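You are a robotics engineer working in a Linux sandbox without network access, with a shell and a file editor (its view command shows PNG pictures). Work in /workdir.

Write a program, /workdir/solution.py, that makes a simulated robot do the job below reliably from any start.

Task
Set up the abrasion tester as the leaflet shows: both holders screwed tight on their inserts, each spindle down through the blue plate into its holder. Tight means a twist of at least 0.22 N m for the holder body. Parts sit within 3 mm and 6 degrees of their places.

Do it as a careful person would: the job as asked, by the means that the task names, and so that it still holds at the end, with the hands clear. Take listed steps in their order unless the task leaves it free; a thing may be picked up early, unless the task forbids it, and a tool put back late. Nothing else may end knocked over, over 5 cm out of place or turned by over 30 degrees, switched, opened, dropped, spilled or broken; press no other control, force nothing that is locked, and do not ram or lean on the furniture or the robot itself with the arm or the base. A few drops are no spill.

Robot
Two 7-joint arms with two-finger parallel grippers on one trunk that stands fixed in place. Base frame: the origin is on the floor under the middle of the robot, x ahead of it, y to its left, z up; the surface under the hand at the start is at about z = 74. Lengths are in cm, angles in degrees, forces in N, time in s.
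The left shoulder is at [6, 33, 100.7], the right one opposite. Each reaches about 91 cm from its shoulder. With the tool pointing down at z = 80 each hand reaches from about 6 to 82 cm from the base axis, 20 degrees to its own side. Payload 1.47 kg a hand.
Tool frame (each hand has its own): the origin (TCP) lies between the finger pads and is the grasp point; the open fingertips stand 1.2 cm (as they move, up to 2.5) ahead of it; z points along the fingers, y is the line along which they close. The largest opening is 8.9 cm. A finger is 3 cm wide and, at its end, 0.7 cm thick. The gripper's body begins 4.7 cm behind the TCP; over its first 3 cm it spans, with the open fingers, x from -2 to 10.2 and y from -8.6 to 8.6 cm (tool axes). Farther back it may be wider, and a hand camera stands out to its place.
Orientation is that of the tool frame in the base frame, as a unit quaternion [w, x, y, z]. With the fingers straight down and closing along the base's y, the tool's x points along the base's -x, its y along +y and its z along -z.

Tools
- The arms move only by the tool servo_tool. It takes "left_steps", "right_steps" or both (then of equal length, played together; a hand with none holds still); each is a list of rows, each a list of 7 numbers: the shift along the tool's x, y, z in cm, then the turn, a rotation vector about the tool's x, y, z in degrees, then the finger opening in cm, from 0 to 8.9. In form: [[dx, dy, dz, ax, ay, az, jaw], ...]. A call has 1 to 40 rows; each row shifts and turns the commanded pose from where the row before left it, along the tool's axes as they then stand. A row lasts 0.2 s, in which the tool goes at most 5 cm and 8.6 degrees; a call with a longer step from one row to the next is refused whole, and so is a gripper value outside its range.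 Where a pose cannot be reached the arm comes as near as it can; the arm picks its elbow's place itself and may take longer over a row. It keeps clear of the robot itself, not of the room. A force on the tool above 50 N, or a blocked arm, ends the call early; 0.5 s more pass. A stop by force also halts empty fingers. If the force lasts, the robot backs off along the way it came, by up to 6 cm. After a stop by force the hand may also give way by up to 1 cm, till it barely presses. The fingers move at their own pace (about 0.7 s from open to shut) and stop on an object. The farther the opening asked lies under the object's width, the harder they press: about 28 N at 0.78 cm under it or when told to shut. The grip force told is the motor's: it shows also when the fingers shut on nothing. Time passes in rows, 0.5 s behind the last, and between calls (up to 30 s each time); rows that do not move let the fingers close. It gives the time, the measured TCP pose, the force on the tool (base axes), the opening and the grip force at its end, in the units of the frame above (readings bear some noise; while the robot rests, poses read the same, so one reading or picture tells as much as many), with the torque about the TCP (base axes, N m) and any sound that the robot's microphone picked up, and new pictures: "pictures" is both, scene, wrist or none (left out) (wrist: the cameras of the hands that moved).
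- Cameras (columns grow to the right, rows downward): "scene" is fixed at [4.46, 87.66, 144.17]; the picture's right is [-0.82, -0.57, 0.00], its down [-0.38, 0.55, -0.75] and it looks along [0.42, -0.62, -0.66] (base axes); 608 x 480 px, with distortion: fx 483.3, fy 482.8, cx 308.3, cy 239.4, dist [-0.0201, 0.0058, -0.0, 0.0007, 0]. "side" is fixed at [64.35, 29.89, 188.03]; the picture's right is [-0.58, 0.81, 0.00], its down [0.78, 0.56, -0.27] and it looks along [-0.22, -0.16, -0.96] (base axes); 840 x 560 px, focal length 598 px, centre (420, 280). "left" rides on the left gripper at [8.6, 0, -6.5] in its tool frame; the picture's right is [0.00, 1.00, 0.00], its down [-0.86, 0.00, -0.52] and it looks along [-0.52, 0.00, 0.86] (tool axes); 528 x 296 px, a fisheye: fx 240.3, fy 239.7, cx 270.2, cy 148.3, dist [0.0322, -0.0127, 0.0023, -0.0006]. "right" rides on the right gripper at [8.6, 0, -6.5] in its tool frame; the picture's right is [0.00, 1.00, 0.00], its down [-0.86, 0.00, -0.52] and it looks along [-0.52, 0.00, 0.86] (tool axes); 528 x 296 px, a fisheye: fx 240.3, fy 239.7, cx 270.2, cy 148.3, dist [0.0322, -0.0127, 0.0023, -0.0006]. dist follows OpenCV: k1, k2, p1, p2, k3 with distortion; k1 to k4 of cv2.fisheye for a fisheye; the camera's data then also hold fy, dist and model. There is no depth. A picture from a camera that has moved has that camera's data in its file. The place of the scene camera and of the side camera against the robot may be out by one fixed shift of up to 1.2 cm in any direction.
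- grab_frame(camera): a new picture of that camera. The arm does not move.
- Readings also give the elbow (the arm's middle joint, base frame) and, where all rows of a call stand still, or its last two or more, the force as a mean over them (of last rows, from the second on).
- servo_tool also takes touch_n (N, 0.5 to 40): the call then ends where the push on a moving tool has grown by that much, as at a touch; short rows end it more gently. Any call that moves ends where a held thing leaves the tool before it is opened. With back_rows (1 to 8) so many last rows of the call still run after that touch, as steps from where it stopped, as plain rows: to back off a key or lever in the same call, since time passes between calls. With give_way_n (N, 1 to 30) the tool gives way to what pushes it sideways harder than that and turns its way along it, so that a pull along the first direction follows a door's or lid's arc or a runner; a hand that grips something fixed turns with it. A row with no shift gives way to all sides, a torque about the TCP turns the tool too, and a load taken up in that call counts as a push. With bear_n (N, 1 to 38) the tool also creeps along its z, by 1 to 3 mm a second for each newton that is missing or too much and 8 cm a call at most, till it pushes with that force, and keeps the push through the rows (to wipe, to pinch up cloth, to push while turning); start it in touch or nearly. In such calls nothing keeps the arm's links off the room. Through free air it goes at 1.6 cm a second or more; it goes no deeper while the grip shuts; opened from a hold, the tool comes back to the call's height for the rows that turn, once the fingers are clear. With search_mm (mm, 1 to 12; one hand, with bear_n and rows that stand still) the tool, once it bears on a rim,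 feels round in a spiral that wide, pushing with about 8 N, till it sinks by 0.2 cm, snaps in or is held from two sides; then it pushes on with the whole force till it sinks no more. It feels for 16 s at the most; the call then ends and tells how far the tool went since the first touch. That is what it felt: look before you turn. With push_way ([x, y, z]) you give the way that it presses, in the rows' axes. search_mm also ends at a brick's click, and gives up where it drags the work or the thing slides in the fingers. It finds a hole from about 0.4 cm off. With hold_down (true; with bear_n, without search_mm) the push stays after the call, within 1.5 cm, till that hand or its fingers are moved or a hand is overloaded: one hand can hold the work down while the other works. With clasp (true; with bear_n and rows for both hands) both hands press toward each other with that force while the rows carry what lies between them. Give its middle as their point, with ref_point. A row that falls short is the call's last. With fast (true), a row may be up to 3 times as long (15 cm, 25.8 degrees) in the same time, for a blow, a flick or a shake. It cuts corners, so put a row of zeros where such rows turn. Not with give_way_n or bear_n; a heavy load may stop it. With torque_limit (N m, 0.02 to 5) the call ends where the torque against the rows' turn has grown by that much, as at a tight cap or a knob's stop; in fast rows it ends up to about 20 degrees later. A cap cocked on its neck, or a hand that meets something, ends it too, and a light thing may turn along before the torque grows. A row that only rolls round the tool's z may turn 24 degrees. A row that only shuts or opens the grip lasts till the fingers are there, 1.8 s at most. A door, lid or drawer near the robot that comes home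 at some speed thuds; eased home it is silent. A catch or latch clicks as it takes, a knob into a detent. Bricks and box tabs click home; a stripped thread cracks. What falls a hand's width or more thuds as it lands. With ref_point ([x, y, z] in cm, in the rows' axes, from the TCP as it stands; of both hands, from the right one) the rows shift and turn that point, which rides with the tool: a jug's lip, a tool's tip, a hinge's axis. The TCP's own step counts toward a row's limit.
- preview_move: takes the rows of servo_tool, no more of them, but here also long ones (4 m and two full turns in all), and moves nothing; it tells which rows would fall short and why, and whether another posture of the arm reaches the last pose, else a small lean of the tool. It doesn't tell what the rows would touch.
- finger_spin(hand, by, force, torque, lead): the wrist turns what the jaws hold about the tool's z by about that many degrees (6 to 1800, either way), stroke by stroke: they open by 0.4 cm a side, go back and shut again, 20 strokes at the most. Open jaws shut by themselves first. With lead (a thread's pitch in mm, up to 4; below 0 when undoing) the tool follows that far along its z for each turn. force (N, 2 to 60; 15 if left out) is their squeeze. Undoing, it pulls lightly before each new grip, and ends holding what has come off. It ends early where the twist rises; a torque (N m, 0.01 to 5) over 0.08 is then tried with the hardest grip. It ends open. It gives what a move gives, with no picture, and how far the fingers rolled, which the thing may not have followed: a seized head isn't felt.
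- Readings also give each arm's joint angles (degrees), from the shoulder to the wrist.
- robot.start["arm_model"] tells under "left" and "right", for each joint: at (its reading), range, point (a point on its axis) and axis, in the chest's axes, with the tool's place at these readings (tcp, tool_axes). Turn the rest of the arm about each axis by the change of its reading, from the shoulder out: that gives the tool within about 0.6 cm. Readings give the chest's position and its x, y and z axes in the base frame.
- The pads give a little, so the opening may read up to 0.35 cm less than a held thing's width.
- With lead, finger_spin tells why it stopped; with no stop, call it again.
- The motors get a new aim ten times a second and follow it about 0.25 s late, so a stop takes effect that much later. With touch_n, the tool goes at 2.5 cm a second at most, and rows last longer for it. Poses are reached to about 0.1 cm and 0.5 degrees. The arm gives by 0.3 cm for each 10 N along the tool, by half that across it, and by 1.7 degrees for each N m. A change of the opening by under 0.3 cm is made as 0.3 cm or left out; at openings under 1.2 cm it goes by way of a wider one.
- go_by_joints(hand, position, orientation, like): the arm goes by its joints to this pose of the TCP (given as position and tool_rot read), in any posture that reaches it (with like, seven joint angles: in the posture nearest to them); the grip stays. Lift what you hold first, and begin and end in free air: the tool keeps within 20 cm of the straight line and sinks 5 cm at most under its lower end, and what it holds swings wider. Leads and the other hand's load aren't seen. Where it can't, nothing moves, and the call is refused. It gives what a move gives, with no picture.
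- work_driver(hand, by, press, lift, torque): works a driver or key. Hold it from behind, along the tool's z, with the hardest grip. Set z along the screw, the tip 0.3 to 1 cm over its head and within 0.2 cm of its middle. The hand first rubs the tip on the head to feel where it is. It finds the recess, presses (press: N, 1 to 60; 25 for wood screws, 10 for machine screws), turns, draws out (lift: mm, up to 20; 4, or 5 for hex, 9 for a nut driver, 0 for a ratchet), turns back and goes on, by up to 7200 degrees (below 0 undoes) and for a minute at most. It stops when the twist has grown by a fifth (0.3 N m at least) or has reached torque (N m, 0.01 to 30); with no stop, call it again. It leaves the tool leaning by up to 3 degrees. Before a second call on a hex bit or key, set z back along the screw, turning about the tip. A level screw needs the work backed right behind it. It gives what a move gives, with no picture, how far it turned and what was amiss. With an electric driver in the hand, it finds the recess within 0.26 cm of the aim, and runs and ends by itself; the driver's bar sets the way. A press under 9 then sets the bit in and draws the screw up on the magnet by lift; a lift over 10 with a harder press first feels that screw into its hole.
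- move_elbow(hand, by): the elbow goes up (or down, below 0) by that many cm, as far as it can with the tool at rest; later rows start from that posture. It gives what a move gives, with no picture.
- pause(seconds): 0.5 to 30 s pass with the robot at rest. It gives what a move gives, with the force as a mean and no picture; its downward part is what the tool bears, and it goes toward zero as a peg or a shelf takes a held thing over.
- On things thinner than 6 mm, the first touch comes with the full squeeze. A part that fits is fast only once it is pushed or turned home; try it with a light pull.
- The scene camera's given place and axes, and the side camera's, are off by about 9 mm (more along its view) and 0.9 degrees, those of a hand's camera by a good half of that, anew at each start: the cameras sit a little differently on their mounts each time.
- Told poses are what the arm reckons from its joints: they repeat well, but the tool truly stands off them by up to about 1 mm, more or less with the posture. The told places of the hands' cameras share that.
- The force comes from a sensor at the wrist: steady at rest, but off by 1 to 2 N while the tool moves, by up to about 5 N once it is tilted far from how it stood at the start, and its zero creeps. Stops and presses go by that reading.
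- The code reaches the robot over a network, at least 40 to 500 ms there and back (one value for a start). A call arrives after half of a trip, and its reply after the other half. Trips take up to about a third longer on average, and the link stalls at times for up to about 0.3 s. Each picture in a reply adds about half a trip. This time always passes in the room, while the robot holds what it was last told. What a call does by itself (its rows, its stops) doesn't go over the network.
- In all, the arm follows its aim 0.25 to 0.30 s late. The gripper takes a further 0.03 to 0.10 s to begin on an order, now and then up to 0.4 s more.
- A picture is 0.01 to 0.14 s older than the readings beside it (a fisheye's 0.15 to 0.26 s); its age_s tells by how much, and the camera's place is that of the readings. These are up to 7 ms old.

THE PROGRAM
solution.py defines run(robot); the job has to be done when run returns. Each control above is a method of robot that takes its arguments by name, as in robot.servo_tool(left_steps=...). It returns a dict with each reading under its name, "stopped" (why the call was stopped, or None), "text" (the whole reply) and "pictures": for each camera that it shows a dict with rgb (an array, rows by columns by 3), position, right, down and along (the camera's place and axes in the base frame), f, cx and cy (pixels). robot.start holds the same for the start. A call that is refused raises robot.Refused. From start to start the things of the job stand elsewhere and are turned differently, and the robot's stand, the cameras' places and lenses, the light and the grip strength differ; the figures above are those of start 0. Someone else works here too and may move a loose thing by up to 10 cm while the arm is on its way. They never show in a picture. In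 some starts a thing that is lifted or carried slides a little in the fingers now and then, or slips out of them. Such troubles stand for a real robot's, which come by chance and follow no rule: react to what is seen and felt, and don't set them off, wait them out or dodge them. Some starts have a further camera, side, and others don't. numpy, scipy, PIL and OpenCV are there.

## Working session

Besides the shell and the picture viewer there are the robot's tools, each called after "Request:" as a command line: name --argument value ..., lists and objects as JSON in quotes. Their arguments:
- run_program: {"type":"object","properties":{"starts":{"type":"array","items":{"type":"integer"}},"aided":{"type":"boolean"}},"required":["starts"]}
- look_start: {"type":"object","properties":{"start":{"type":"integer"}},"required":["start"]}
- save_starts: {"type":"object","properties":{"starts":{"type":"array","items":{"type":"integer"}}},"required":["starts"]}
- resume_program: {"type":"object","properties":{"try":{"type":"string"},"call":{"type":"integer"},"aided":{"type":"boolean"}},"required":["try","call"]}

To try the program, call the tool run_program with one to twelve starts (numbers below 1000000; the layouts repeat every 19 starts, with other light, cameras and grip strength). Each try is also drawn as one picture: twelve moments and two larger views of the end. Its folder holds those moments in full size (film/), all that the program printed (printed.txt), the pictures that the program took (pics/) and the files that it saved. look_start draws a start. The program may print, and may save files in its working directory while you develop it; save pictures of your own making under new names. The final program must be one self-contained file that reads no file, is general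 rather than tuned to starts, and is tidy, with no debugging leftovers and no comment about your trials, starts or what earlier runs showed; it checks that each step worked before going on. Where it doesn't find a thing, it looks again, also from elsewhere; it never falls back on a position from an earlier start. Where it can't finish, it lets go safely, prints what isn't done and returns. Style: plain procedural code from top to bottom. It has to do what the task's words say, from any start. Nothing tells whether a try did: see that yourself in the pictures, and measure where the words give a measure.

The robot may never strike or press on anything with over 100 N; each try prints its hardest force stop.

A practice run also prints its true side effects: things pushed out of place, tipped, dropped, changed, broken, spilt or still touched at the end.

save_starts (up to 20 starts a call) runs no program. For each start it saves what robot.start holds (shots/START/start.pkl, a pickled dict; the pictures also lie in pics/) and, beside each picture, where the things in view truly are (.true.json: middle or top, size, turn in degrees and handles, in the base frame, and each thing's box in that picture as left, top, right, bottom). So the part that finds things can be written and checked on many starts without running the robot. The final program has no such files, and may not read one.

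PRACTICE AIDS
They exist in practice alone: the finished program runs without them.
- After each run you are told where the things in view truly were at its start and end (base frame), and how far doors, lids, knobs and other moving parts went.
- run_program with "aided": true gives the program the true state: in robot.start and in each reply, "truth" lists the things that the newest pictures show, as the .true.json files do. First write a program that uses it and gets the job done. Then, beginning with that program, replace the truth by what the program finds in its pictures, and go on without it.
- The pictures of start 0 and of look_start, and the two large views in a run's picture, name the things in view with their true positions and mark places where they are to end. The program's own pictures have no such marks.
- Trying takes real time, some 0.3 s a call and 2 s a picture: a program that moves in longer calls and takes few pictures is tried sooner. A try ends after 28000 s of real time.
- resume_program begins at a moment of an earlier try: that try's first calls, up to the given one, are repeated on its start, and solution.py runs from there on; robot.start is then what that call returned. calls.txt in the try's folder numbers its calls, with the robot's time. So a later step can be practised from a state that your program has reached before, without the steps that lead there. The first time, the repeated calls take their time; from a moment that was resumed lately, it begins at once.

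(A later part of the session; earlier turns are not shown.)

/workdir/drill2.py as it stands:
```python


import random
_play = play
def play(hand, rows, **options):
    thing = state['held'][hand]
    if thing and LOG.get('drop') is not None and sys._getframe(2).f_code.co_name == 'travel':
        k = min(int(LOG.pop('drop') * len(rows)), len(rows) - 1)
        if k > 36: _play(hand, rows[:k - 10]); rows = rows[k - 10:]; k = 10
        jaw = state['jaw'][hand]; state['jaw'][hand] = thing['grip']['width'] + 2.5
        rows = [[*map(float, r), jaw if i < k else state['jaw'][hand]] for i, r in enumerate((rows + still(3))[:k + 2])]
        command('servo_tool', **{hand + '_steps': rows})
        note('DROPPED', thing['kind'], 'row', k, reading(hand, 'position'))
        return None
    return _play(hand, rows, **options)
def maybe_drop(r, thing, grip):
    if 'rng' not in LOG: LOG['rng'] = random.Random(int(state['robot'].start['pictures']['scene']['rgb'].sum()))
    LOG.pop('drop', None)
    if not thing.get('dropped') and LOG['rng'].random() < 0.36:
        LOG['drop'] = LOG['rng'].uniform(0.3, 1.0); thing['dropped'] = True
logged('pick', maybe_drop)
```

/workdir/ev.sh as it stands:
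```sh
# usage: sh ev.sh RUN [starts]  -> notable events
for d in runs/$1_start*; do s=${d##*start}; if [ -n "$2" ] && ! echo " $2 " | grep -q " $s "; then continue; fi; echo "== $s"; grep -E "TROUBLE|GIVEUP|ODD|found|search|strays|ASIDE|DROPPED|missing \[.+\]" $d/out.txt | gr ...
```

```bash
cd /workdir; sh ev.sh 039 "84 85 86 90 92 95" | grep -v "slipped out" | cut -c1-160
```

```text
== 84
125 264 DROPPED cup row 6 [40.85 19.88 84.79]
138 294  search [40.8 19.9] [35.26 21.1  78.81] ev 0.79 err [-0.04 -0.    0.01] tilt 0/0
138 294 found cup [35.26 21.1  78.8 ] slant 0
194 391 DROPPED insert row 5 [40.75 -7.36 83.72]
207 413  search [40.7 -7.4] [ 39.91 -10.94  75.71] ev 0.84 err [-0.09  0.07  0.03] tilt 64/63
207 413 found insert [ 39.91 -10.94  75.71] slant 64
207 413 plan insert [ 39.9 -10.9  75.7] slant 64 ASIDE [ 48.4 -11.2  77. ] lean 22 right lean -30/34 pad [-1.    0.    1.96] yaws -20 20 cost 7.9
231 496  search [ 48.1 -11.2] [ 48.29 -11.17  73.97] ev 0.85 err [-0.08  0.04  0.02] tilt 2/0
231 496 found insert [ 48.32 -11.16  74.  ] slant 0
267 563 DROPPED insert row 7 [40.99  4.15 86.95]
276 581  search [41.   4.1] [38.06  3.85 79.89] ev 0.79 err [0.02 0.04 0.13] tilt 28/32
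276 581 found insert [38.06  3.85 79.89] slant 28
276 581 plan insert [38.1  3.8 79.9] slant 28 ASIDE [ 47.7 -10.8  76.9] lean -7 left lean 0/-28 pad [1.   0.   1.71] yaws 0 320 cost 6.0
304 671  search [ 48.3 -11.4] [ 48.03 -11.18  73.98] ev 0.83 err [-0.06  0.02  0.03] tilt 1/0
304 671 found insert [ 48.04 -11.18  74.  ] slant 0
337 729 DROPPED body row 8 [52.53 -8.91 84.45]
348 749  search [52.6 -8.9] [ 55.03 -13.76  74.43] ev 0.82 err [ 6.55 15.86  0.43] tilt 13/0
348 749 found body [ 55.03 -13.76  74.43] slant 13
348 749 plan body [ 55.  -13.8  74.4] slant 13 ASIDE [ 48.4 -11.1  77. ] lean -6 right lean 7/-6 pad [0.   0.   1.66] yaws 357 60 cost 1.2
370 821  search [ 48.3 -11.2] [ 48.38 -11.22  74.  ] ev 0.83 err [ 0.27 18.39  0.05] tilt 0/0
370 821 found body [ 48.37 -11.21  74.  ] slant 0
646 1340 DROPPED ball row 14 [48.45 -0.49 88.68]
656 1358  search [48.4 -0.5] [48.43 -2.59 77.4 ] ev 0.66 err [-0.07 -0.29  0.05] tilt 0/17
665 1385  search [48.4 -2.6] [48.28 -2.33 77.4 ] ev 0.70 err [-0.22 -0.03  0.05] tilt 0/17
665 1385 found ball [48.28 -2.33 77.4 ] slant 0
672 1412 TROUBLE the ball is not where it was
687 1446  search [48.3 -2.3] [48.26 -2.21 77.4 ] ev 0.69 err [-0.24  0.09  0.05] tilt 0/17
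687 1446 found ball [48.26 -2.21 77.4 ] slant 0
763 1596 DROPPED plate row 10 [51.62 27.84 89.94]
772 1613  search [51.6 27.8] [53.59 30.96 79.06] ev 0.80 err [-0.05  0.03  0.09] tilt 27/27
772 1613 found plate [53.59 30.96 79.06] slant 27
772 1613 plan plate [53.6 31.  79.1] slant 27 ASIDE [49.5 54.3 77.5] lean 11 left lean -15/11 pad [0.  0.  1.2] yaws 31 20 cost 2.0
796 1670  search [49.6 54.4] [49.77 54.4  74.  ] ev 0.79 err [-0.03  0.01  0.  ] tilt 0/0
796 1670 found plate [49.77 54.4  74.  ] slant 0
876 1825 DROPPED weight row 13 [41.04 19.86 97.46]
885 1843  search [41.  19.9] [40.38 15.75 84.06] ev 0.86 err [-0.01  0.05  0.01] tilt 0/0
885 1843 found weight [40.39 15.75 84.1 ] slant 0
== 85
83 224 DROPPED ring row 16 [35.82 22.18 89.27]
94 248  search [34.2 27.5] [34.2  32.51 80.68] ev 0.74 err [ 0.07  0.02 -0.06] tilt 19/18
94 248 found ring [34.2  32.51 80.68] slant 19
94 248 plan ring [34.2 32.5 80.7] slant 19 ASIDE [28.9 75.9 76.6] lean 0 left lean -22/-5 pad [0.   0.   1.18] yaws 412 60 cost 3.5
117 323  search [33.8 73.1] [33.76 73.17 73.96] ev 0.83 err [ 0.05  0.06 -0.04] tilt 0/0
117 323 found ring [33.75 73.16 74.  ] slant 0
184 479 DROPPED cup row 16 [33.96 34.49 86.47]
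195 502  search [34.  34.5] [32.74 28.35 80.96] ev 0.68 err [ 0.03 -0.03  0.12] tilt 68/67
205 535  search [32.7 28.4] [34.49 18.86 79.93] ev 0.61 err [-0.12  0.06  1.13] tilt 1/0
205 535 found cup [32.74 28.35 80.96] slant 68
205 535 plan cup [32.7 28.4 81. ] slant 68 ASIDE [41.7 -7.8 77. ] lean 30 left lean -15/53 pad [0.   0.   1.59] yaws 74 300 cost 5.8
233 625  search [42.  -8.2] [42.09 -8.45 73.92] ev 0.81 err [-0.11 -0.04 -0.08] tilt 0/0
233 625 found cup [42.09 -8.44 74.  ] slant 0
299 764 DROPPED body row 9 [34.41 18.73 88.97]
312 796  search [34.4 18.7] [34.61 18.84 79.89] ev 0.79 err [0.04 0.05 0.04] tilt 1/0
312 796 found body [34.64 18.85 79.9 ] slant 0
434 1086 DROPPED body row 10 [34.22 14.35 88.95]
444 1110  search [34.2 14.3] [32.66  4.4  73.97] ev 0.82 err [ -1.82 -14.47  -5.58] tilt 1/0
444 1110 found body [32.68  4.43 74.  ] slant 0
581 1417 DROPPED ball row 10 [42.42 36.92 89.05]
590 1438  search [42.5 36.9] [44.02 35.63 77.4 ] ev 0.70 err [0.02 0.03 0.05] tilt 0/23
590 1438 found ball [44.02 35.63 77.4 ] slant 0
590 1438 plan ball [44.  35.6 77.4] slant 0 ASIDE [42.4 -1.4 77.6] lean 0 left lean -15/-15 pad [-1.    0.    2.25] yaws 0 300 cost 12.2
616 1536  search [42.  -0.6] [41.75 -0.42 74.  ] ev 0.75 err [-0.15  0.08  0.05] tilt 0/33
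616 1536 found ball [41.75 -0.42 74.  ] slant 0
657 1634 DROPPED ball row 9 [34.72 10.94 83.32]
668 1664  search [34.7 10.9] [36.68 -0.8  74.  ] ev 0.67 err [-0.02 -0.    0.05] tilt 0/35
679 1704  search [36.7 -0.8] [36.56 -0.85 74.  ] ev 0.68 err [-0.14 -0.05  0.05] tilt 0/35
679 1704 found ball [36.56 -0.85 74.  ] slant 0
730 1817 DROPPED plate row 16 [38.14 29.33 91.62]
739 1836  search [38.1 29.3] [33.08 44.22 78.11] ev 0.63 err [ 0.04 -0.22 -0.58] tilt 28/25
748 1868  search [33.1 44.2] [32.85 44.47 78.71] ev 0.81 err [0.02 0.03 0.06] tilt 25/25
748 1868 found plate [32.85 44.47 78.71] slant 25
748 1868 plan plate [32.9 44.5 78.7] slant 25 ASIDE [42.9 67.8 77.5] lean 2 left lean -22/2 pad [0.  0.  1.2] yaws 82 40 cost 1.8
772 1933  search [42.9 67.8] [42.99 67.89 74.04] ev 0.79 err [-0.01 -0.    0.04] tilt 0/0
772 1933 found plate [42.99 67.89 74.  ] slant 0
830 2072 DROPPED spindle row 15 [35.36 31.78 98.81]
840 2097  search [35.4 31.8] [42.67 30.84 84.64] ev 0.78 err [0.08 0.04 0.13] tilt 84/83
840 2097 found spindle [42.67 30.84 84.64] slant 84
840 2097 plan spindle [42.7 30.8 84.6] slant 84 ASIDE [ 30.6 -20.7  77.2] lean 0 left lean -7/-91 pad [0.   0.   2.03] yaws 359 300 cost 15.5
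867 2179  search [ 32.2 -23.5] [ 32.23 -23.46  74.69] ev 0.75 err [-0.02 -0.04  0.08] tilt 87/84
867 2179 found spindle [ 32.23 -23.46  74.69] slant 87
898 2275 DROPPED weight row 12 [38.11  5.22 88.42]
911 2308  search [38.1  5.2] [39.28  0.87 73.97] ev 0.88 err [-0.01 -0.03  0.02] tilt 1/0
911 2308 found weight [39.29  0.87 74.  ] slant 0
957 2413  search [34.2 34.7] [34.17 34.63 87.84] ev 0.86 err [ 0.01 -0.   -0.01] tilt 3/3
957 2413 found weight [34.21 34.7  87.85] slant 0
== 86
146 340 DROPPED insert row 5 [53.1   4.02 85.19]
160 373  search [53.1  4. ] [54.18 -0.81 75.79] ev 0.79 err [0.09 0.01 0.13] tilt 134/135
160 373 found insert [54.18 -0.81 75.79] slant 134
160 373 plan insert [54.2 -0.8 75.8] slant 134 ASIDE [52.6 -8.8 77.5] lean -30 right lean 60/-75 pad [0.   0.   2.16] yaws 89 320 cost 10.9
191 486  search [51.9 -8.2] [51.83 -8.22 73.96] ev 0.85 err [ 0.04 -0.01  0.01] tilt 1/0
191 486 found insert [51.84 -8.21 74.  ] slant 0
247 606 DROPPED body row 9 [49.85 -2.75 84.93]
257 627  search [49.9 -2.7] [49.2  -8.75 73.96] ev 0.83 err [ 0.01 -0.03  0.01] tilt 1/0
257 627 found body [49.21 -8.73 74.  ] slant 0
599 1373 DROPPED plate row 15 [56.09 21.76 90.06]
608 1391  search [56.2 22.3] [49.61 39.39 76.77] ev 0.82 err [0.06 0.05 0.02] tilt 14/14
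608 1391 found plate [49.61 39.39 76.77] slant 14
608 1391 plan plate [49.6 39.4 76.8] slant 14 ASIDE [45.2 54.2 77.5] lean 7 left lean -7/7 pad [0.  0.  1.2] yaws 93 20 cost 1.1
629 1452  search [45.3 54.3] [45.41 54.32 74.03] ev 0.78 err [0.01 0.02 0.03] tilt 0/0
629 1452 found plate [45.41 54.32 74.  ] slant 0
== 90
75 181 DROPPED ring row 8 [50.42 27.27 86.69]
84 199  search [51.1 32.9] [50.18 38.98 74.71] ev 0.80 err [0.06 0.01 0.  ] tilt 7/7
84 199 found ring [50.18 38.98 74.71] slant 7
84 199 plan ring [50.2 39.  74.7] slant 7 ASIDE [43.2 60.1 76.8] lean 0 left lean 0/7 pad [0.   0.   1.18] yaws 22 40 cost 1.1
103 252  search [46.7 55.7] [46.69 55.83 73.97] ev 0.84 err [ 0.08  0.03 -0.03] tilt 1/0
103 252 found ring [46.68 55.83 74.  ] slant 0
160 347 DROPPED cup row 9 [51.18  5.47 84.87]
169 364  search [51.2  5.5] [49.54 -2.34 75.45] ev 0.82 err [ 0.04 -0.03  0.05] tilt 179/180
169 364 found cup [49.54 -2.34 75.45] slant 179
169 364 plan cup [49.5 -2.3 75.5] slant 179 ASIDE [41.7 -6.2 76.9] lean 52 left lean -15/166 pad [1.   0.   1.84] yaws 317 300 cost 22.2
194 453  search [42.3 -7.5] [43.19 -8.38 75.47] ev 0.82 err [-0.01  0.03  0.07] tilt 179/180
194 453 found cup [43.19 -8.38 75.47] slant 179
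194 453 plan cup [43.2 -8.4 75.5] slant 179 ASIDE [ 43.1 -10.   76.9] lean 52 right lean -22/157 pad [1.   0.   1.84] yaws 403 100 cost 21.9
219 532  search [42.9 -8.8] [ 43.49 -12.03  73.99] ev 0.79 err [-0.01  0.07 -0.01] tilt 0/0
219 532 found cup [ 43.49 -12.03  74.  ] slant 0
562 1187 DROPPED ball row 7 [48.37  4.66 86.67]
573 1207  search [48.4  4.7] [48.66  2.76 74.  ] ev 0.71 err [-0.04 -0.04  0.05] tilt 0/44
573 1207 found ball [48.66  2.76 74.  ] slant 0
607 1296 DROPPED ball row 20 [53.24 12.4  87.44]
623 1328  search [53.2 12.4] [50.8   7.82 77.4 ] ev 0.58 err [ 5.   17.02  3.45] tilt 0/8
638 1364  search [50.8  7.8] [43.85 15.86 77.4 ] ev 0.55 err [ 7.35 -5.14 -4.25] tilt 0/53
662 1416  strays [[45.6, -9.0], [87.2, 29.0]]
675 1442  search [45.6 -9. ] [45.73 -9.17 74.  ] ev 0.73 err [-0.07  0.03  0.05] tilt 0/8
675 1442 found ball [45.73 -9.17 74.  ] slant 0
710 1514 DROPPED ball row 13 [51.56 -6.52 81.31]
720 1533  search [51.6 -6.5] [51.83 -7.63 74.  ] ev 0.76 err [-0.17  0.07  0.05] tilt 0/51
720 1533 found ball [51.83 -7.63 74.  ] slant 0
806 1700 ODD servo_tool None ['heard: thud']
806 1700 DROPPED weight row 10 [42.69  1.79 91.32]
823 1732  search [42.7  1.8] [41.8   0.3  76.78] ev 0.87 err [0.   0.01 0.13] tilt 180/0
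823 1732 found weight [41.8   0.31 74.  ] slant 0
854 1810 DROPPED weight row 7 [48.54  5.9  90.54]
870 1840  search [48.5  5.9] [52.91 -4.67 73.91] ev 0.82 err [ 0.1  -0.08 -0.04] tilt 1/0
870 1840 found weight [52.9  -4.68 74.  ] slant 0
== 92
73 189 DROPPED ring row 8 [44.47 32.37 83.07]
83 210  search [44.8 38. ] [44.26 44.12 75.34] ev 0.87 err [ 0.06  0.02 -0.06] tilt 0/0
83 210 found ring [44.26 44.12 75.4 ] slant 0
115 276 DROPPED ring row 10 [48.94 30.68 87.6 ]
125 296  search [47.  25.4] [46.99 25.35 77.4 ] ev 0.78 err [ 0.09 -0.05  0.  ] tilt 0/0
125 296 found ring [46.99 25.35 77.4 ] slant 0
134 323 DROPPED cup row 8 [47.07  9.82 84.73]
143 343  search [47.1  9.8] [47.2  10.01 78.8 ] ev 0.83 err [0.1  0.01 0.  ] tilt 0/0
143 343 found cup [47.2  10.01 78.8 ] slant 0
169 409 TROUBLE the cup is not where it was
180 440  search [41.8 -9.8] [ 46.53 -18.03  74.03] ev 0.80 err [0.13 0.08 0.03] tilt 1/0
180 440 found cup [ 46.53 -18.02  74.  ] slant 0
233 557 DROPPED insert row 9 [39.88  3.48 83.88]
242 576  search [40.   3.4] [38.56 -1.42 74.  ] ev 0.85 err [ 0.07 -0.1   0.04] tilt 5/0
242 576 found insert [38.57 -1.5  74.  ] slant 0
272 640 DROPPED body row 8 [ 45.07 -10.44  82.94]
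282 660  search [ 45.  -10.5] [ 44.68 -15.51  73.96] ev 0.81 err [0.1  0.11 0.01] tilt 1/0
282 660 found body [ 44.7  -15.49  74.  ] slant 0
554 1227 DROPPED ball row 12 [54.66 28.79 88.61]
563 1246  search [54.6 28.8] [54.81 28.6  81.65] ev 0.67 err [ 0.31 -0.3   0.  ] tilt 0/27
571 1273  search [54.8 28.6] [54.75 28.64 81.65] ev 0.70 err [ 0.25 -0.26  0.  ] tilt 0/27
571 1273 found ball [54.75 28.64 81.65] slant 0
664 1467 DROPPED spindle row 8 [55.16 -0.49 95.35]
674 1487  search [55.9 -0.1] [57.25 -7.53 74.42] ev 0.75 err [ 0.13  0.03 -0.  ] tilt 83/84
674 1487 found spindle [57.25 -7.53 74.42] slant 83
674 1487 plan spindle [57.2 -7.5 74.4] slant 83 ASIDE [34.  -7.4 77.1] lean 7 left lean 0/-83 pad [0.   0.   2.03] yaws 299 300 cost 4.4
705 1580  search [ 35.7 -10.4] [ 35.94 -10.45  74.75] ev 0.75 err [0.08 0.06 0.05] tilt 86/84
705 1580 found spindle [ 35.94 -10.45  74.75] slant 86
== 95
64 175 TROUBLE the ring is not where it was
73 195  search [46. 60.] [46.56 67.9  73.99] ev 0.86 err [-0.04  0.   -0.01] tilt 0/0
73 195 found ring [46.56 67.9  74.  ] slant 0
124 292 DROPPED cup row 12 [62.28 21.14 87.24]
133 313  search [62.3 21.1] [62.25 21.46 78.8 ] ev 0.83 err [-0.05  0.06  0.  ] tilt 0/0
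133 313 found cup [62.25 21.46 78.8 ] slant 0
515 1083 ODD servo_tool None ['heard: thud']
515 1083 DROPPED ball row 13 [54.82 19.63 88.77]
524 1102  search [54.8 19.6] [54.94 18.34 77.4 ] ev 0.71 err [-0.16 -0.06  0.05] tilt 0/72
524 1102 found ball [54.94 18.34 77.4 ] slant 0
524 1102 plan ball [54.9 18.3 77.4] slant 0 ASIDE [50.  -0.1 77.6] lean 0 left lean 16/16 pad [-1.    0.    2.25] yaws 250 320 cost 156.7
529 1141 TROUBLE the fingers met something on the way to the ball
538 1163  search [55.  18.4] [54.95 18.41 77.4 ] ev 0.75 err [-0.15  0.01  0.05] tilt 0/72
538 1163 found ball [54.95 18.41 77.4 ] slant 0
538 1163 plan ball [54.9 18.4 77.4] slant 0 ASIDE [50.  -0.1 77.3] lean 0 left lean 12/12 pad [-1.    0.    2.05] yaws 250 320 cost 170.4
559 1239  search [49.2  0.5] [49.22  0.5  74.  ] ev 0.72 err [-0.08  0.1   0.05] tilt 0/68
559 1239 found ball [49.22  0.5  74.  ] slant 0
605 1333 DROPPED plate row 17 [54.75 17.66 91.6 ]
614 1352  search [54.8 17.7] [54.73 17.64 83.66] ev 0.79 err [-0.07  0.04  0.06] tilt 0/0
614 1352 found plate [54.73 17.64 83.6 ] slant 0
640 1421 DROPPED spindle row 5 [64.88 -3.24 88.87]
649 1441  search [66.  -2.9] [61.15  8.99 84.69] ev 0.52 err [  9.51 -10.27  -2.2 ] tilt 95/0
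673 1495  strays [[56.8, -16.6], [92.4, 35.8]]
685 1522  search [ 56.8 -16.6] [ 57.86 -11.29  74.67] ev 0.73 err [-0.05 -0.06  0.09] tilt 85/84
685 1522 found spindle [ 57.86 -11.29  74.67] slant 85
737 1642 DROPPED weight row 8 [49.22 14.46 95.64]
747 1662  search [49.2 14.4] [63.54 23.54 88.52] ev 0.53 err [ 0.7  1.1 -0.7] tilt 91/0
771 1717  strays [[40.8, -39.4], [92.4, 35.8]]
782 1742  search [ 40.8 -39.4] [ 39.4  -40.57  76.56] ev 0.77 err [-0.1  -0.04  0.07] tilt 90/90
782 1742 found weight [ 39.4  -40.57  76.56] slant 90
782 1742 plan weight [ 39.4 -40.6  76.6] slant 90 ASIDE [51.3 -1.5 77. ] lean 37 right lean -30/60 pad [0.   0.   0.96] yaws -16 40 cost 4.2
809 1817  search [51.3 -1.4] [51.96 -1.03 73.96] ev 0.86 err [-0.03 -0.03  0.01] tilt 0/180
809 1817 found weight [51.97 -1.03 74.  ] slant 0
```

```bash
cd /workdir && sh ev.sh 039 "88 89 91" | grep -v "slipped out" | cut -c1-160
```

```text
== 88
73 206 DROPPED ring row 11 [54.46 19.47 89.12]
87 236  search [55.8 24.9] [55.45 29.41 78.76] ev 0.72 err [ 0.05 -0.09 -0.04] tilt 0/0
87 236 found ring [55.45 29.41 78.8 ] slant 0
126 316 ODD servo_tool stopped in row 5 (left hand): the held thing left the tool []
138 343  search [55.7 75.6] [55.72 75.43 73.99] ev 0.86 err [ 0.11  0.02 -0.01] tilt 1/0
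138 343 found ring [55.71 75.42 74.  ] slant 0
190 449 DROPPED cup row 11 [55.89 19.09 86.95]
199 468  search [55.9 19.1] [57.94 19.76 78.78] ev 0.76 err [ 0.04 -0.04 -0.02] tilt 1/0
199 468 found cup [57.94 19.76 78.8 ] slant 0
270 624 DROPPED body row 12 [54.43 23.05 88.72]
279 644  search [54.5 23. ] [41.78 21.77 77.39] ev 0.84 err [-23.12  43.03   0.14] tilt 179/0
279 644 found body [41.78 21.77 77.39] slant 179
279 644 plan body [41.8 21.8 77.4] slant 179 ASIDE [55.7 -8.5 77.3] lean -30 right lean 52/-127 pad [0.   0.   1.06] yaws 56 320 cost 19.6
309 738  search [56.3 -9.1] [56.16 -9.71 76.09] ev 0.78 err [-10.02  12.64   0.49] tilt 90/0
309 738 found body [56.16 -9.71 76.09] slant 90
309 738 plan body [56.2 -9.7 76.1] slant 90 ASIDE [45.4  2.9 77. ] lean -22 left lean 45/-45 pad [0.   0.   1.06] yaws 321 320 cost 4.9
337 818  search [45.6  2.7] [45.34  2.98 73.98] ev 0.80 err [-19.57  24.3    0.03] tilt 1/0
337 818 found body [45.33  3.   74.  ] slant 0
451 1088 TROUBLE the body is not where it was
461 1111  search [ 64.8 -21.2] [ 57.97 -19.74  73.93] ev 0.79 err [-0.12 -0.12 -0.02] tilt 1/0
461 1111 found body [ 57.98 -19.72  74.  ] slant 0
469 1136 ODD servo_tool stopped in row 7 (right hand): the held thing left the tool []
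478 1157  search [57.3 -6.2] [ 56.01 -13.28  73.93] ev 0.81 err [-0.09 -0.17 -0.02] tilt 1/0
478 1157 found body [ 56.01 -13.27  74.  ] slant 0
493 1199 DROPPED body row 10 [55.91 16.25 89.37]
506 1228  search [55.9 16.2] [59.74  8.14 77.  ] ev 0.78 err [ 0.05 -0.03  0.11] tilt 131/130
506 1228 found body [59.74  8.14 77.  ] slant 131
506 1228 plan body [59.7  8.1 77. ] slant 131 ASIDE [45.2  3.1 78.5] lean -30 right lean 30/-101 pad [1.   0.   1.91] yaws 44 0 cost 25.3
513 1271 TROUBLE the fingers met something on the way to the body
528 1307  search [59.6  8.1] [59.74  8.14 77.01] ev 0.76 err [ 0.03 -0.02  0.13] tilt 131/130
528 1307 found body [59.74  8.14 77.01] slant 131
528 1307 plan body [59.7  8.1 77. ] slant 131 ASIDE [54.8 -7.7 78.3] lean 52 left lean -30/101 pad [-1.    0.    1.91] yaws -136 320 cost 25.1
533 1338 TROUBLE the fingers met something on the way to the body
542 1363  search [59.7  8.1] [59.73  8.14 76.99] ev 0.77 err [ 0.02 -0.03  0.13] tilt 130/130
542 1363 found body [59.73  8.14 76.99] slant 130
542 1363 plan body [59.7  8.1 77. ] slant 130 ASIDE [45.2  3.1 78.5] lean -30 left lean 30/-100 pad [1.   0.   1.91] yaws 44 320 cost 25.4
547 1399 TROUBLE the fingers met something on the way to the body
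557 1420  search [59.7  8.1] [59.73  8.14 77.01] ev 0.76 err [ 0.03 -0.03  0.13] tilt 131/130
557 1420 found body [59.73  8.14 77.01] slant 131
557 1420 plan body [59.7  8.1 77. ] slant 131 ASIDE [45.2  3.1 78.5] lean -30 right lean 30/-101 pad [1.   0.   1.91] yaws 44 0 cost 28.2
584 1513  search [46.3  3.1] [45.94  3.25 75.85] ev 0.81 err [ 0.09 -0.06 -0.01] tilt 71/69
584 1513 found body [45.94  3.25 75.85] slant 71
584 1513 plan body [45.9  3.2 75.8] slant 71 ASIDE [45.3  2.9 76.9] lean -15 left lean 37/-34 pad [0.   0.   1.06] yaws 357 320 cost 3.8
611 1587  search [45.4  2.9] [44.77  3.45 73.98] ev 0.80 err [ 0.07 -0.04  0.03] tilt 0/0
611 1587 found body [44.77  3.46 74.  ] slant 0
611 1587 GIVEUP one body could not be set in its place
== 89
97 262 DROPPED ring row 12 [40.78 34.46 89.12]
107 284  search [37.7 39.2] [41.57 47.56 73.95] ev 0.85 err [ 0.06 -0.04 -0.05] tilt 0/0
107 284 found ring [41.56 47.56 74.  ] slant 0
184 440 DROPPED insert row 8 [50.74 19.65 85.25]
193 462  search [50.8 19.7] [48.98 14.91 73.98] ev 0.84 err [ 0.03 -0.07  0.02] tilt 6/0
193 462 found insert [48.98 14.91 73.98] slant 6
193 462 GIVEUP one insert lies where it cannot be taken
== 91
80 201 DROPPED ring row 6 [46.03 40.99 84.86]
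90 222  search [45.2 46.5] [44.75 50.67 74.9 ] ev 0.83 err [ 0.08 -0.03 -0.  ] tilt 9/9
90 222 found ring [44.75 50.67 74.9 ] slant 9
90 222 plan ring [44.7 50.7 74.9] slant 9 ASIDE [39.2 67.3 76.7] lean 1 left lean -7/1 pad [0.   0.   1.78] yaws 415 40 cost 1.7
110 280  search [42.9 63. ] [42.92 63.11 73.98] ev 0.86 err [ 0.01  0.01 -0.02] tilt 1/0
110 280 found ring [42.91 63.11 74.  ] slant 0
141 343 DROPPED ring row 10 [48.16 34.94 89.17]
150 363  search [45.7 29.9] [32.98 22.55 78.73] ev 0.63 err [ 0.18 -0.42  1.33] tilt 2/0
158 390  search [33.  22.5] [32.55 23.32 78.48] ev 0.60 err [-0.22  0.3   1.08] tilt 3/0
184 450  strays [[45.2, 36.6], [85.6, -5.4], [82.8, 35.4], [29.6, 81.0]]
193 470  search [45.2 36.6] [30.36 23.08 82.83] ev 0.72 err [-2.95  0.07  5.21] tilt 46/0
193 470 found ring [30.36 23.08 82.83] slant 46
193 470 plan ring [30.4 23.1 82.8] slant 46 ASIDE [49.1 -5.3 77. ] lean -7 right lean 30/-16 pad [0.   0.   1.18] yaws 2 0 cost 2.8
197 495 TROUBLE the ring is not where it was
211 526  search [30.4 23.1] [32.5  23.31 78.42] ev 0.60 err [-0.27  0.3   1.02] tilt 3/0
221 557  search [32.5 23.3] [32.66 22.93 78.53] ev 0.58 err [-0.12 -0.06  1.13] tilt 2/0
244 614  strays [[45.2, 36.6], [85.6, -5.4], [82.8, 35.4], [29.6, 81.0]]
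253 634  search [45.2 36.6] [33.17 23.1  78.81] ev 0.60 err [0.37 0.09 1.41] tilt 1/0
263 669  search [85.6 -5.4] [47.64 24.06 77.4 ] ev 0.56 err [  2.04 -10.44  -1.7 ] tilt 0/68
277 705  search [82.8 35.4] [48.5  23.51 77.4 ] ev 0.52 err [  2.9  -10.99  -1.7 ] tilt 0/68
277 705 found ring [33.17 23.09 78.8 ] slant 0
287 731 TROUBLE the grip on the ring missed
297 751  search [33.1 23.1] [32.72 23.26 78.58] ev 0.57 err [-0.09  0.25  1.18] tilt 1/0
305 779  search [32.7 23.3] [32.61 23.22 78.54] ev 0.58 err [-0.17  0.22  1.14] tilt 2/0
332 840  strays [[45.2, 36.6], [85.6, -5.4], [82.8, 35.4], [29.6, 81.0]]
342 861  search [45.2 36.6] [33.24 23.18 78.74] ev 0.62 err [0.43 0.17 1.34] tilt 1/0
352 897  search [85.6 -5.4] [47.61 24.09 77.4 ] ev 0.55 err [  2.01 -10.41  -1.7 ] tilt 0/68
352 897 found ring [33.23 23.17 78.8 ] slant 0
361 922 TROUBLE the grip on the ring missed
376 954  search [33.9 23.1] [32.57 23.27 78.49] ev 0.59 err [-0.21  0.26  1.09] tilt 2/0
386 985  search [32.6 23.3] [32.55 23.32 78.46] ev 0.59 err [-0.22  0.29  1.06] tilt 3/0
409 1040  strays [[45.2, 36.6], [85.6, -5.4], [82.8, 35.4], [29.6, 81.0]]
418 1060  search [45.2 36.6] [32.54 23.32 78.55] ev 0.60 err [-0.29  0.28  1.15] tilt 4/0
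428 1095  search [85.6 -5.4] [47.71 23.71 77.4 ] ev 0.55 err [  2.11 -10.79  -1.7 ] tilt 0/68
442 1131  search [82.8 35.4] [48.43 23.59 77.4 ] ev 0.48 err [  2.83 -10.91  -1.7 ] tilt 0/68
452 1163  search [29.6 81. ] [18.51 61.29 75.51] ev 0.30 err [-26.83  27.    -3.67] tilt 28/68
452 1163 found ring [32.51 23.28 78.8 ] slant 0
460 1192 TROUBLE the grip on the ring missed
474 1226  search [32.6 24.1] [32.58 23.27 78.5 ] ev 0.60 err [-0.21  0.27  1.1 ] tilt 1/0
482 1254  search [32.6 23.3] [32.69 23.12 78.58] ev 0.58 err [-0.11  0.07  1.18] tilt 4/0
506 1311  strays [[45.2, 36.6], [85.6, -5.4], [82.8, 35.4], [29.6, 81.0]]
515 1331  search [45.2 36.6] [33.17 23.09 78.78] ev 0.61 err [0.37 0.09 1.38] tilt 0/0
525 1366  search [85.6 -5.4] [47.61 23.72 77.4 ] ev 0.57 err [  2.01 -10.78  -1.7 ] tilt 0/68
539 1403  search [82.8 35.4] [48.48 23.53 77.4 ] ev 0.51 err [  2.88 -10.97  -1.7 ] tilt 0/68
539 1403 found ring [33.17 23.09 78.8 ] slant 0
549 1428 TROUBLE the grip on the ring missed
559 1449  search [33.5 22.2] [32.61 23.33 78.48] ev 0.58 err [-0.15  0.31  1.07] tilt 4/0
567 1477  search [32.6 23.3] [32.5  23.37 78.54] ev 0.58 err [-0.28  0.35  1.13] tilt 3/0
591 1534  strays [[45.2, 36.6], [85.6, -5.4], [82.8, 35.4], [31.2, 80.6]]
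600 1554  search [45.2 36.6] [33.16 23.07 78.75] ev 0.62 err [0.35 0.07 1.35] tilt 1/0
610 1590  search [85.6 -5.4] [47.55 23.93 77.4 ] ev 0.56 err [  1.95 -10.57  -1.7 ] tilt 0/68
610 1590 found ring [33.15 23.07 78.8 ] slant 0
616 1614 TROUBLE the ring is not where it was
627 1641  search [33.2 23.1] [32.74 23.15 78.66] ev 0.58 err [-0.07  0.09  1.26] tilt 5/0
636 1670  search [32.7 23.1] [32.61 23.07 78.59] ev 0.58 err [-0.17  0.04  1.18] tilt 3/0
662 1730  strays [[45.2, 36.6], [86.0, -5.4], [82.8, 35.4], [29.6, 81.0]]
671 1751  search [45.2 36.6] [33.19 23.21 78.86] ev 0.60 err [0.4  0.21 1.46] tilt 1/0
683 1789  search [86.  -5.4] [47.75 24.21 77.4 ] ev 0.56 err [  2.15 -10.29  -1.7 ] tilt 0/68
696 1824  search [82.8 35.4] [48.42 23.54 77.4 ] ev 0.51 err [  2.82 -10.96  -1.7 ] tilt 0/68
706 1855  search [29.6 81. ] [18.7  62.87 76.17] ev 0.29 err [-26.57  28.61  -3.07] tilt 36/68
706 1855 found ring [33.2  23.21 78.8 ] slant 0
711 1878 TROUBLE the ring is not where it was
724 1908  search [33.2 23.2] [32.52 23.22 78.58] ev 0.58 err [-0.25  0.22  1.18] tilt 3/0
734 1939  search [32.5 23.2] [32.7  22.97 78.53] ev 0.58 err [-0.08 -0.01  1.13] tilt 2/0
756 1994  strays [[45.2, 36.6], [85.6, -5.4], [82.8, 35.4], [29.6, 81.0]]
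766 2015  search [45.2 36.6] [32.96 22.7  78.72] ev 0.59 err [ 0.17 -0.28  1.32] tilt 2/0
776 2050  search [85.6 -5.4] [47.81 23.89 77.4 ] ev 0.56 err [  2.21 -10.61  -1.7 ] tilt 0/68
790 2087  search [82.8 35.4] [48.45 23.57 77.4 ] ev 0.52 err [  2.85 -10.93  -1.7 ] tilt 0/68
801 2120  search [29.6 81. ] [18.44 63.07 75.54] ev 0.30 err [-26.85  28.67  -3.65] tilt 28/68
801 2120 found ring [32.97 22.72 78.8 ] slant 0
806 2144 TROUBLE the ring is not where it was
818 2174  search [33.  22.7] [32.63 23.15 78.46] ev 0.60 err [-0.16  0.15  1.06] tilt 1/0
826 2202  search [32.6 23.2] [32.65 22.89 78.64] ev 0.57 err [-0.13 -0.11  1.24] tilt 1/0
852 2261  strays [[45.2, 36.6], [86.0, -5.4], [82.8, 35.4], [30.0, 81.0]]
862 2283  search [45.2 36.6] [33.21 23.33 78.98] ev 0.59 err [0.42 0.32 1.58] tilt 2/0
872 2318  search [86.  -5.4] [47.83 24.09 77.4 ] ev 0.57 err [  2.23 -10.41  -1.7 ] tilt 0/68
885 2353  search [82.8 35.4] [48.45 23.52 77.4 ] ev 0.52 err [  2.85 -10.98  -1.7 ] tilt 0/68
885 2353 found ring [32.64 23.15 78.8 ] slant 0
885 2353 GIVEUP one ring could not be set in its place
```

```bash
cd /workdir && ls -lt | head -30 && wc -l motion.py vision.py survey.py work.py aided.py drill2.py && cat build.sh ev.sh
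```

```text
total 178156
drwxr-xr-x 111 agent agent      4096 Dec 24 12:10 runs
-rw-r--r--   1 agent agent     86405 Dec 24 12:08 solution.py
-rw-r--r--   1 agent agent      6887 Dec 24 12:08 both.py
-rw-r--r--   1 agent agent      1065 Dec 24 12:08 drill2.py
-rw-r--r--   1 agent agent     26090 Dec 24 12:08 motion.py
-rw-r--r--   1 agent agent      1373 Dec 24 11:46 x2.py
-rw-r--r--   1 agent agent      6218 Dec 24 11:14 snaps.pkl
-rw-r--r--   1 agent agent     15124 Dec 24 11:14 work.py
-rw-r--r--   1 agent agent       586 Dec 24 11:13 z5.py
-rw-r--r--   1 agent agent      5822 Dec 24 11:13 aided.py
-rw-r--r--   1 agent agent     30356 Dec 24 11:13 vision.py
-rw-r--r--   1 agent agent      7948 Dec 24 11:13 survey.py
drwxr-xr-x   4 agent agent      4096 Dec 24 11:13 old
-rw-r--r--   1 agent agent      1179 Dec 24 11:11 z4.py
-rw-r--r--   1 agent agent       980 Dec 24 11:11 z3.py
-rw-r--r--   1 agent agent      1108 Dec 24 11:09 z2.py
-rw-r--r--   1 agent agent       222 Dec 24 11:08 z1.py
-rw-r--r--   1 agent agent       414 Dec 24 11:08 ev.sh
-rw-r--r--   1 agent agent       682 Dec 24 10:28 x1.py
-rw-r--r--   1 agent agent      1183 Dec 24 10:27 y8.py
-rw-r--r--   1 agent agent      1125 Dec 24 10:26 y7.py
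-rw-r--r--   1 agent agent      7982 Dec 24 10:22 found1.pkl
-rw-r--r--   1 agent agent      2974 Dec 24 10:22 o1.txt
-rw-r--r--   1 agent agent      8194 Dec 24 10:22 found0.pkl
-rw-r--r--   1 agent agent      2845 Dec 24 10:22 o0.txt
-rw-r--r--   1 agent agent      2266 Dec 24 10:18 y6.py
-rw-r--r--   1 agent agent      1277 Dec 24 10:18 u8.py
-rw-r--r--   1 agent agent     26726 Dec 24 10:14 res1.pkl
-rw-r--r--   1 agent agent     26637 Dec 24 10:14 res0.pkl
  560 motion.py
  533 vision.py
  172 survey.py
  359 work.py
   89 aided.py
   21 drill2.py
 1734 total
cd /workdir; cat motion.py vision.py survey.py work.py $1 > solution.py; python -m pyflakes solution.py 2>/dev/null | head; python -c "import solution"
# usage: sh ev.sh RUN [starts]  -> notable events
for d in runs/$1_start*; do s=${d##*start}; if [ -n "$2" ] && ! echo " $2 " | grep -q " $s "; then continue; fi; echo "== $s"; grep -E "TROUBLE|GIVEUP|ODD|found|search|strays|ASIDE|DROPPED|missing \[.+\]" $d/out.txt | grep -v "ODD move_elbow" | sed 's/; the commanded pose is now the measured one//; s/(the readings are from after the stop)//' | cut -c1-190; done
```

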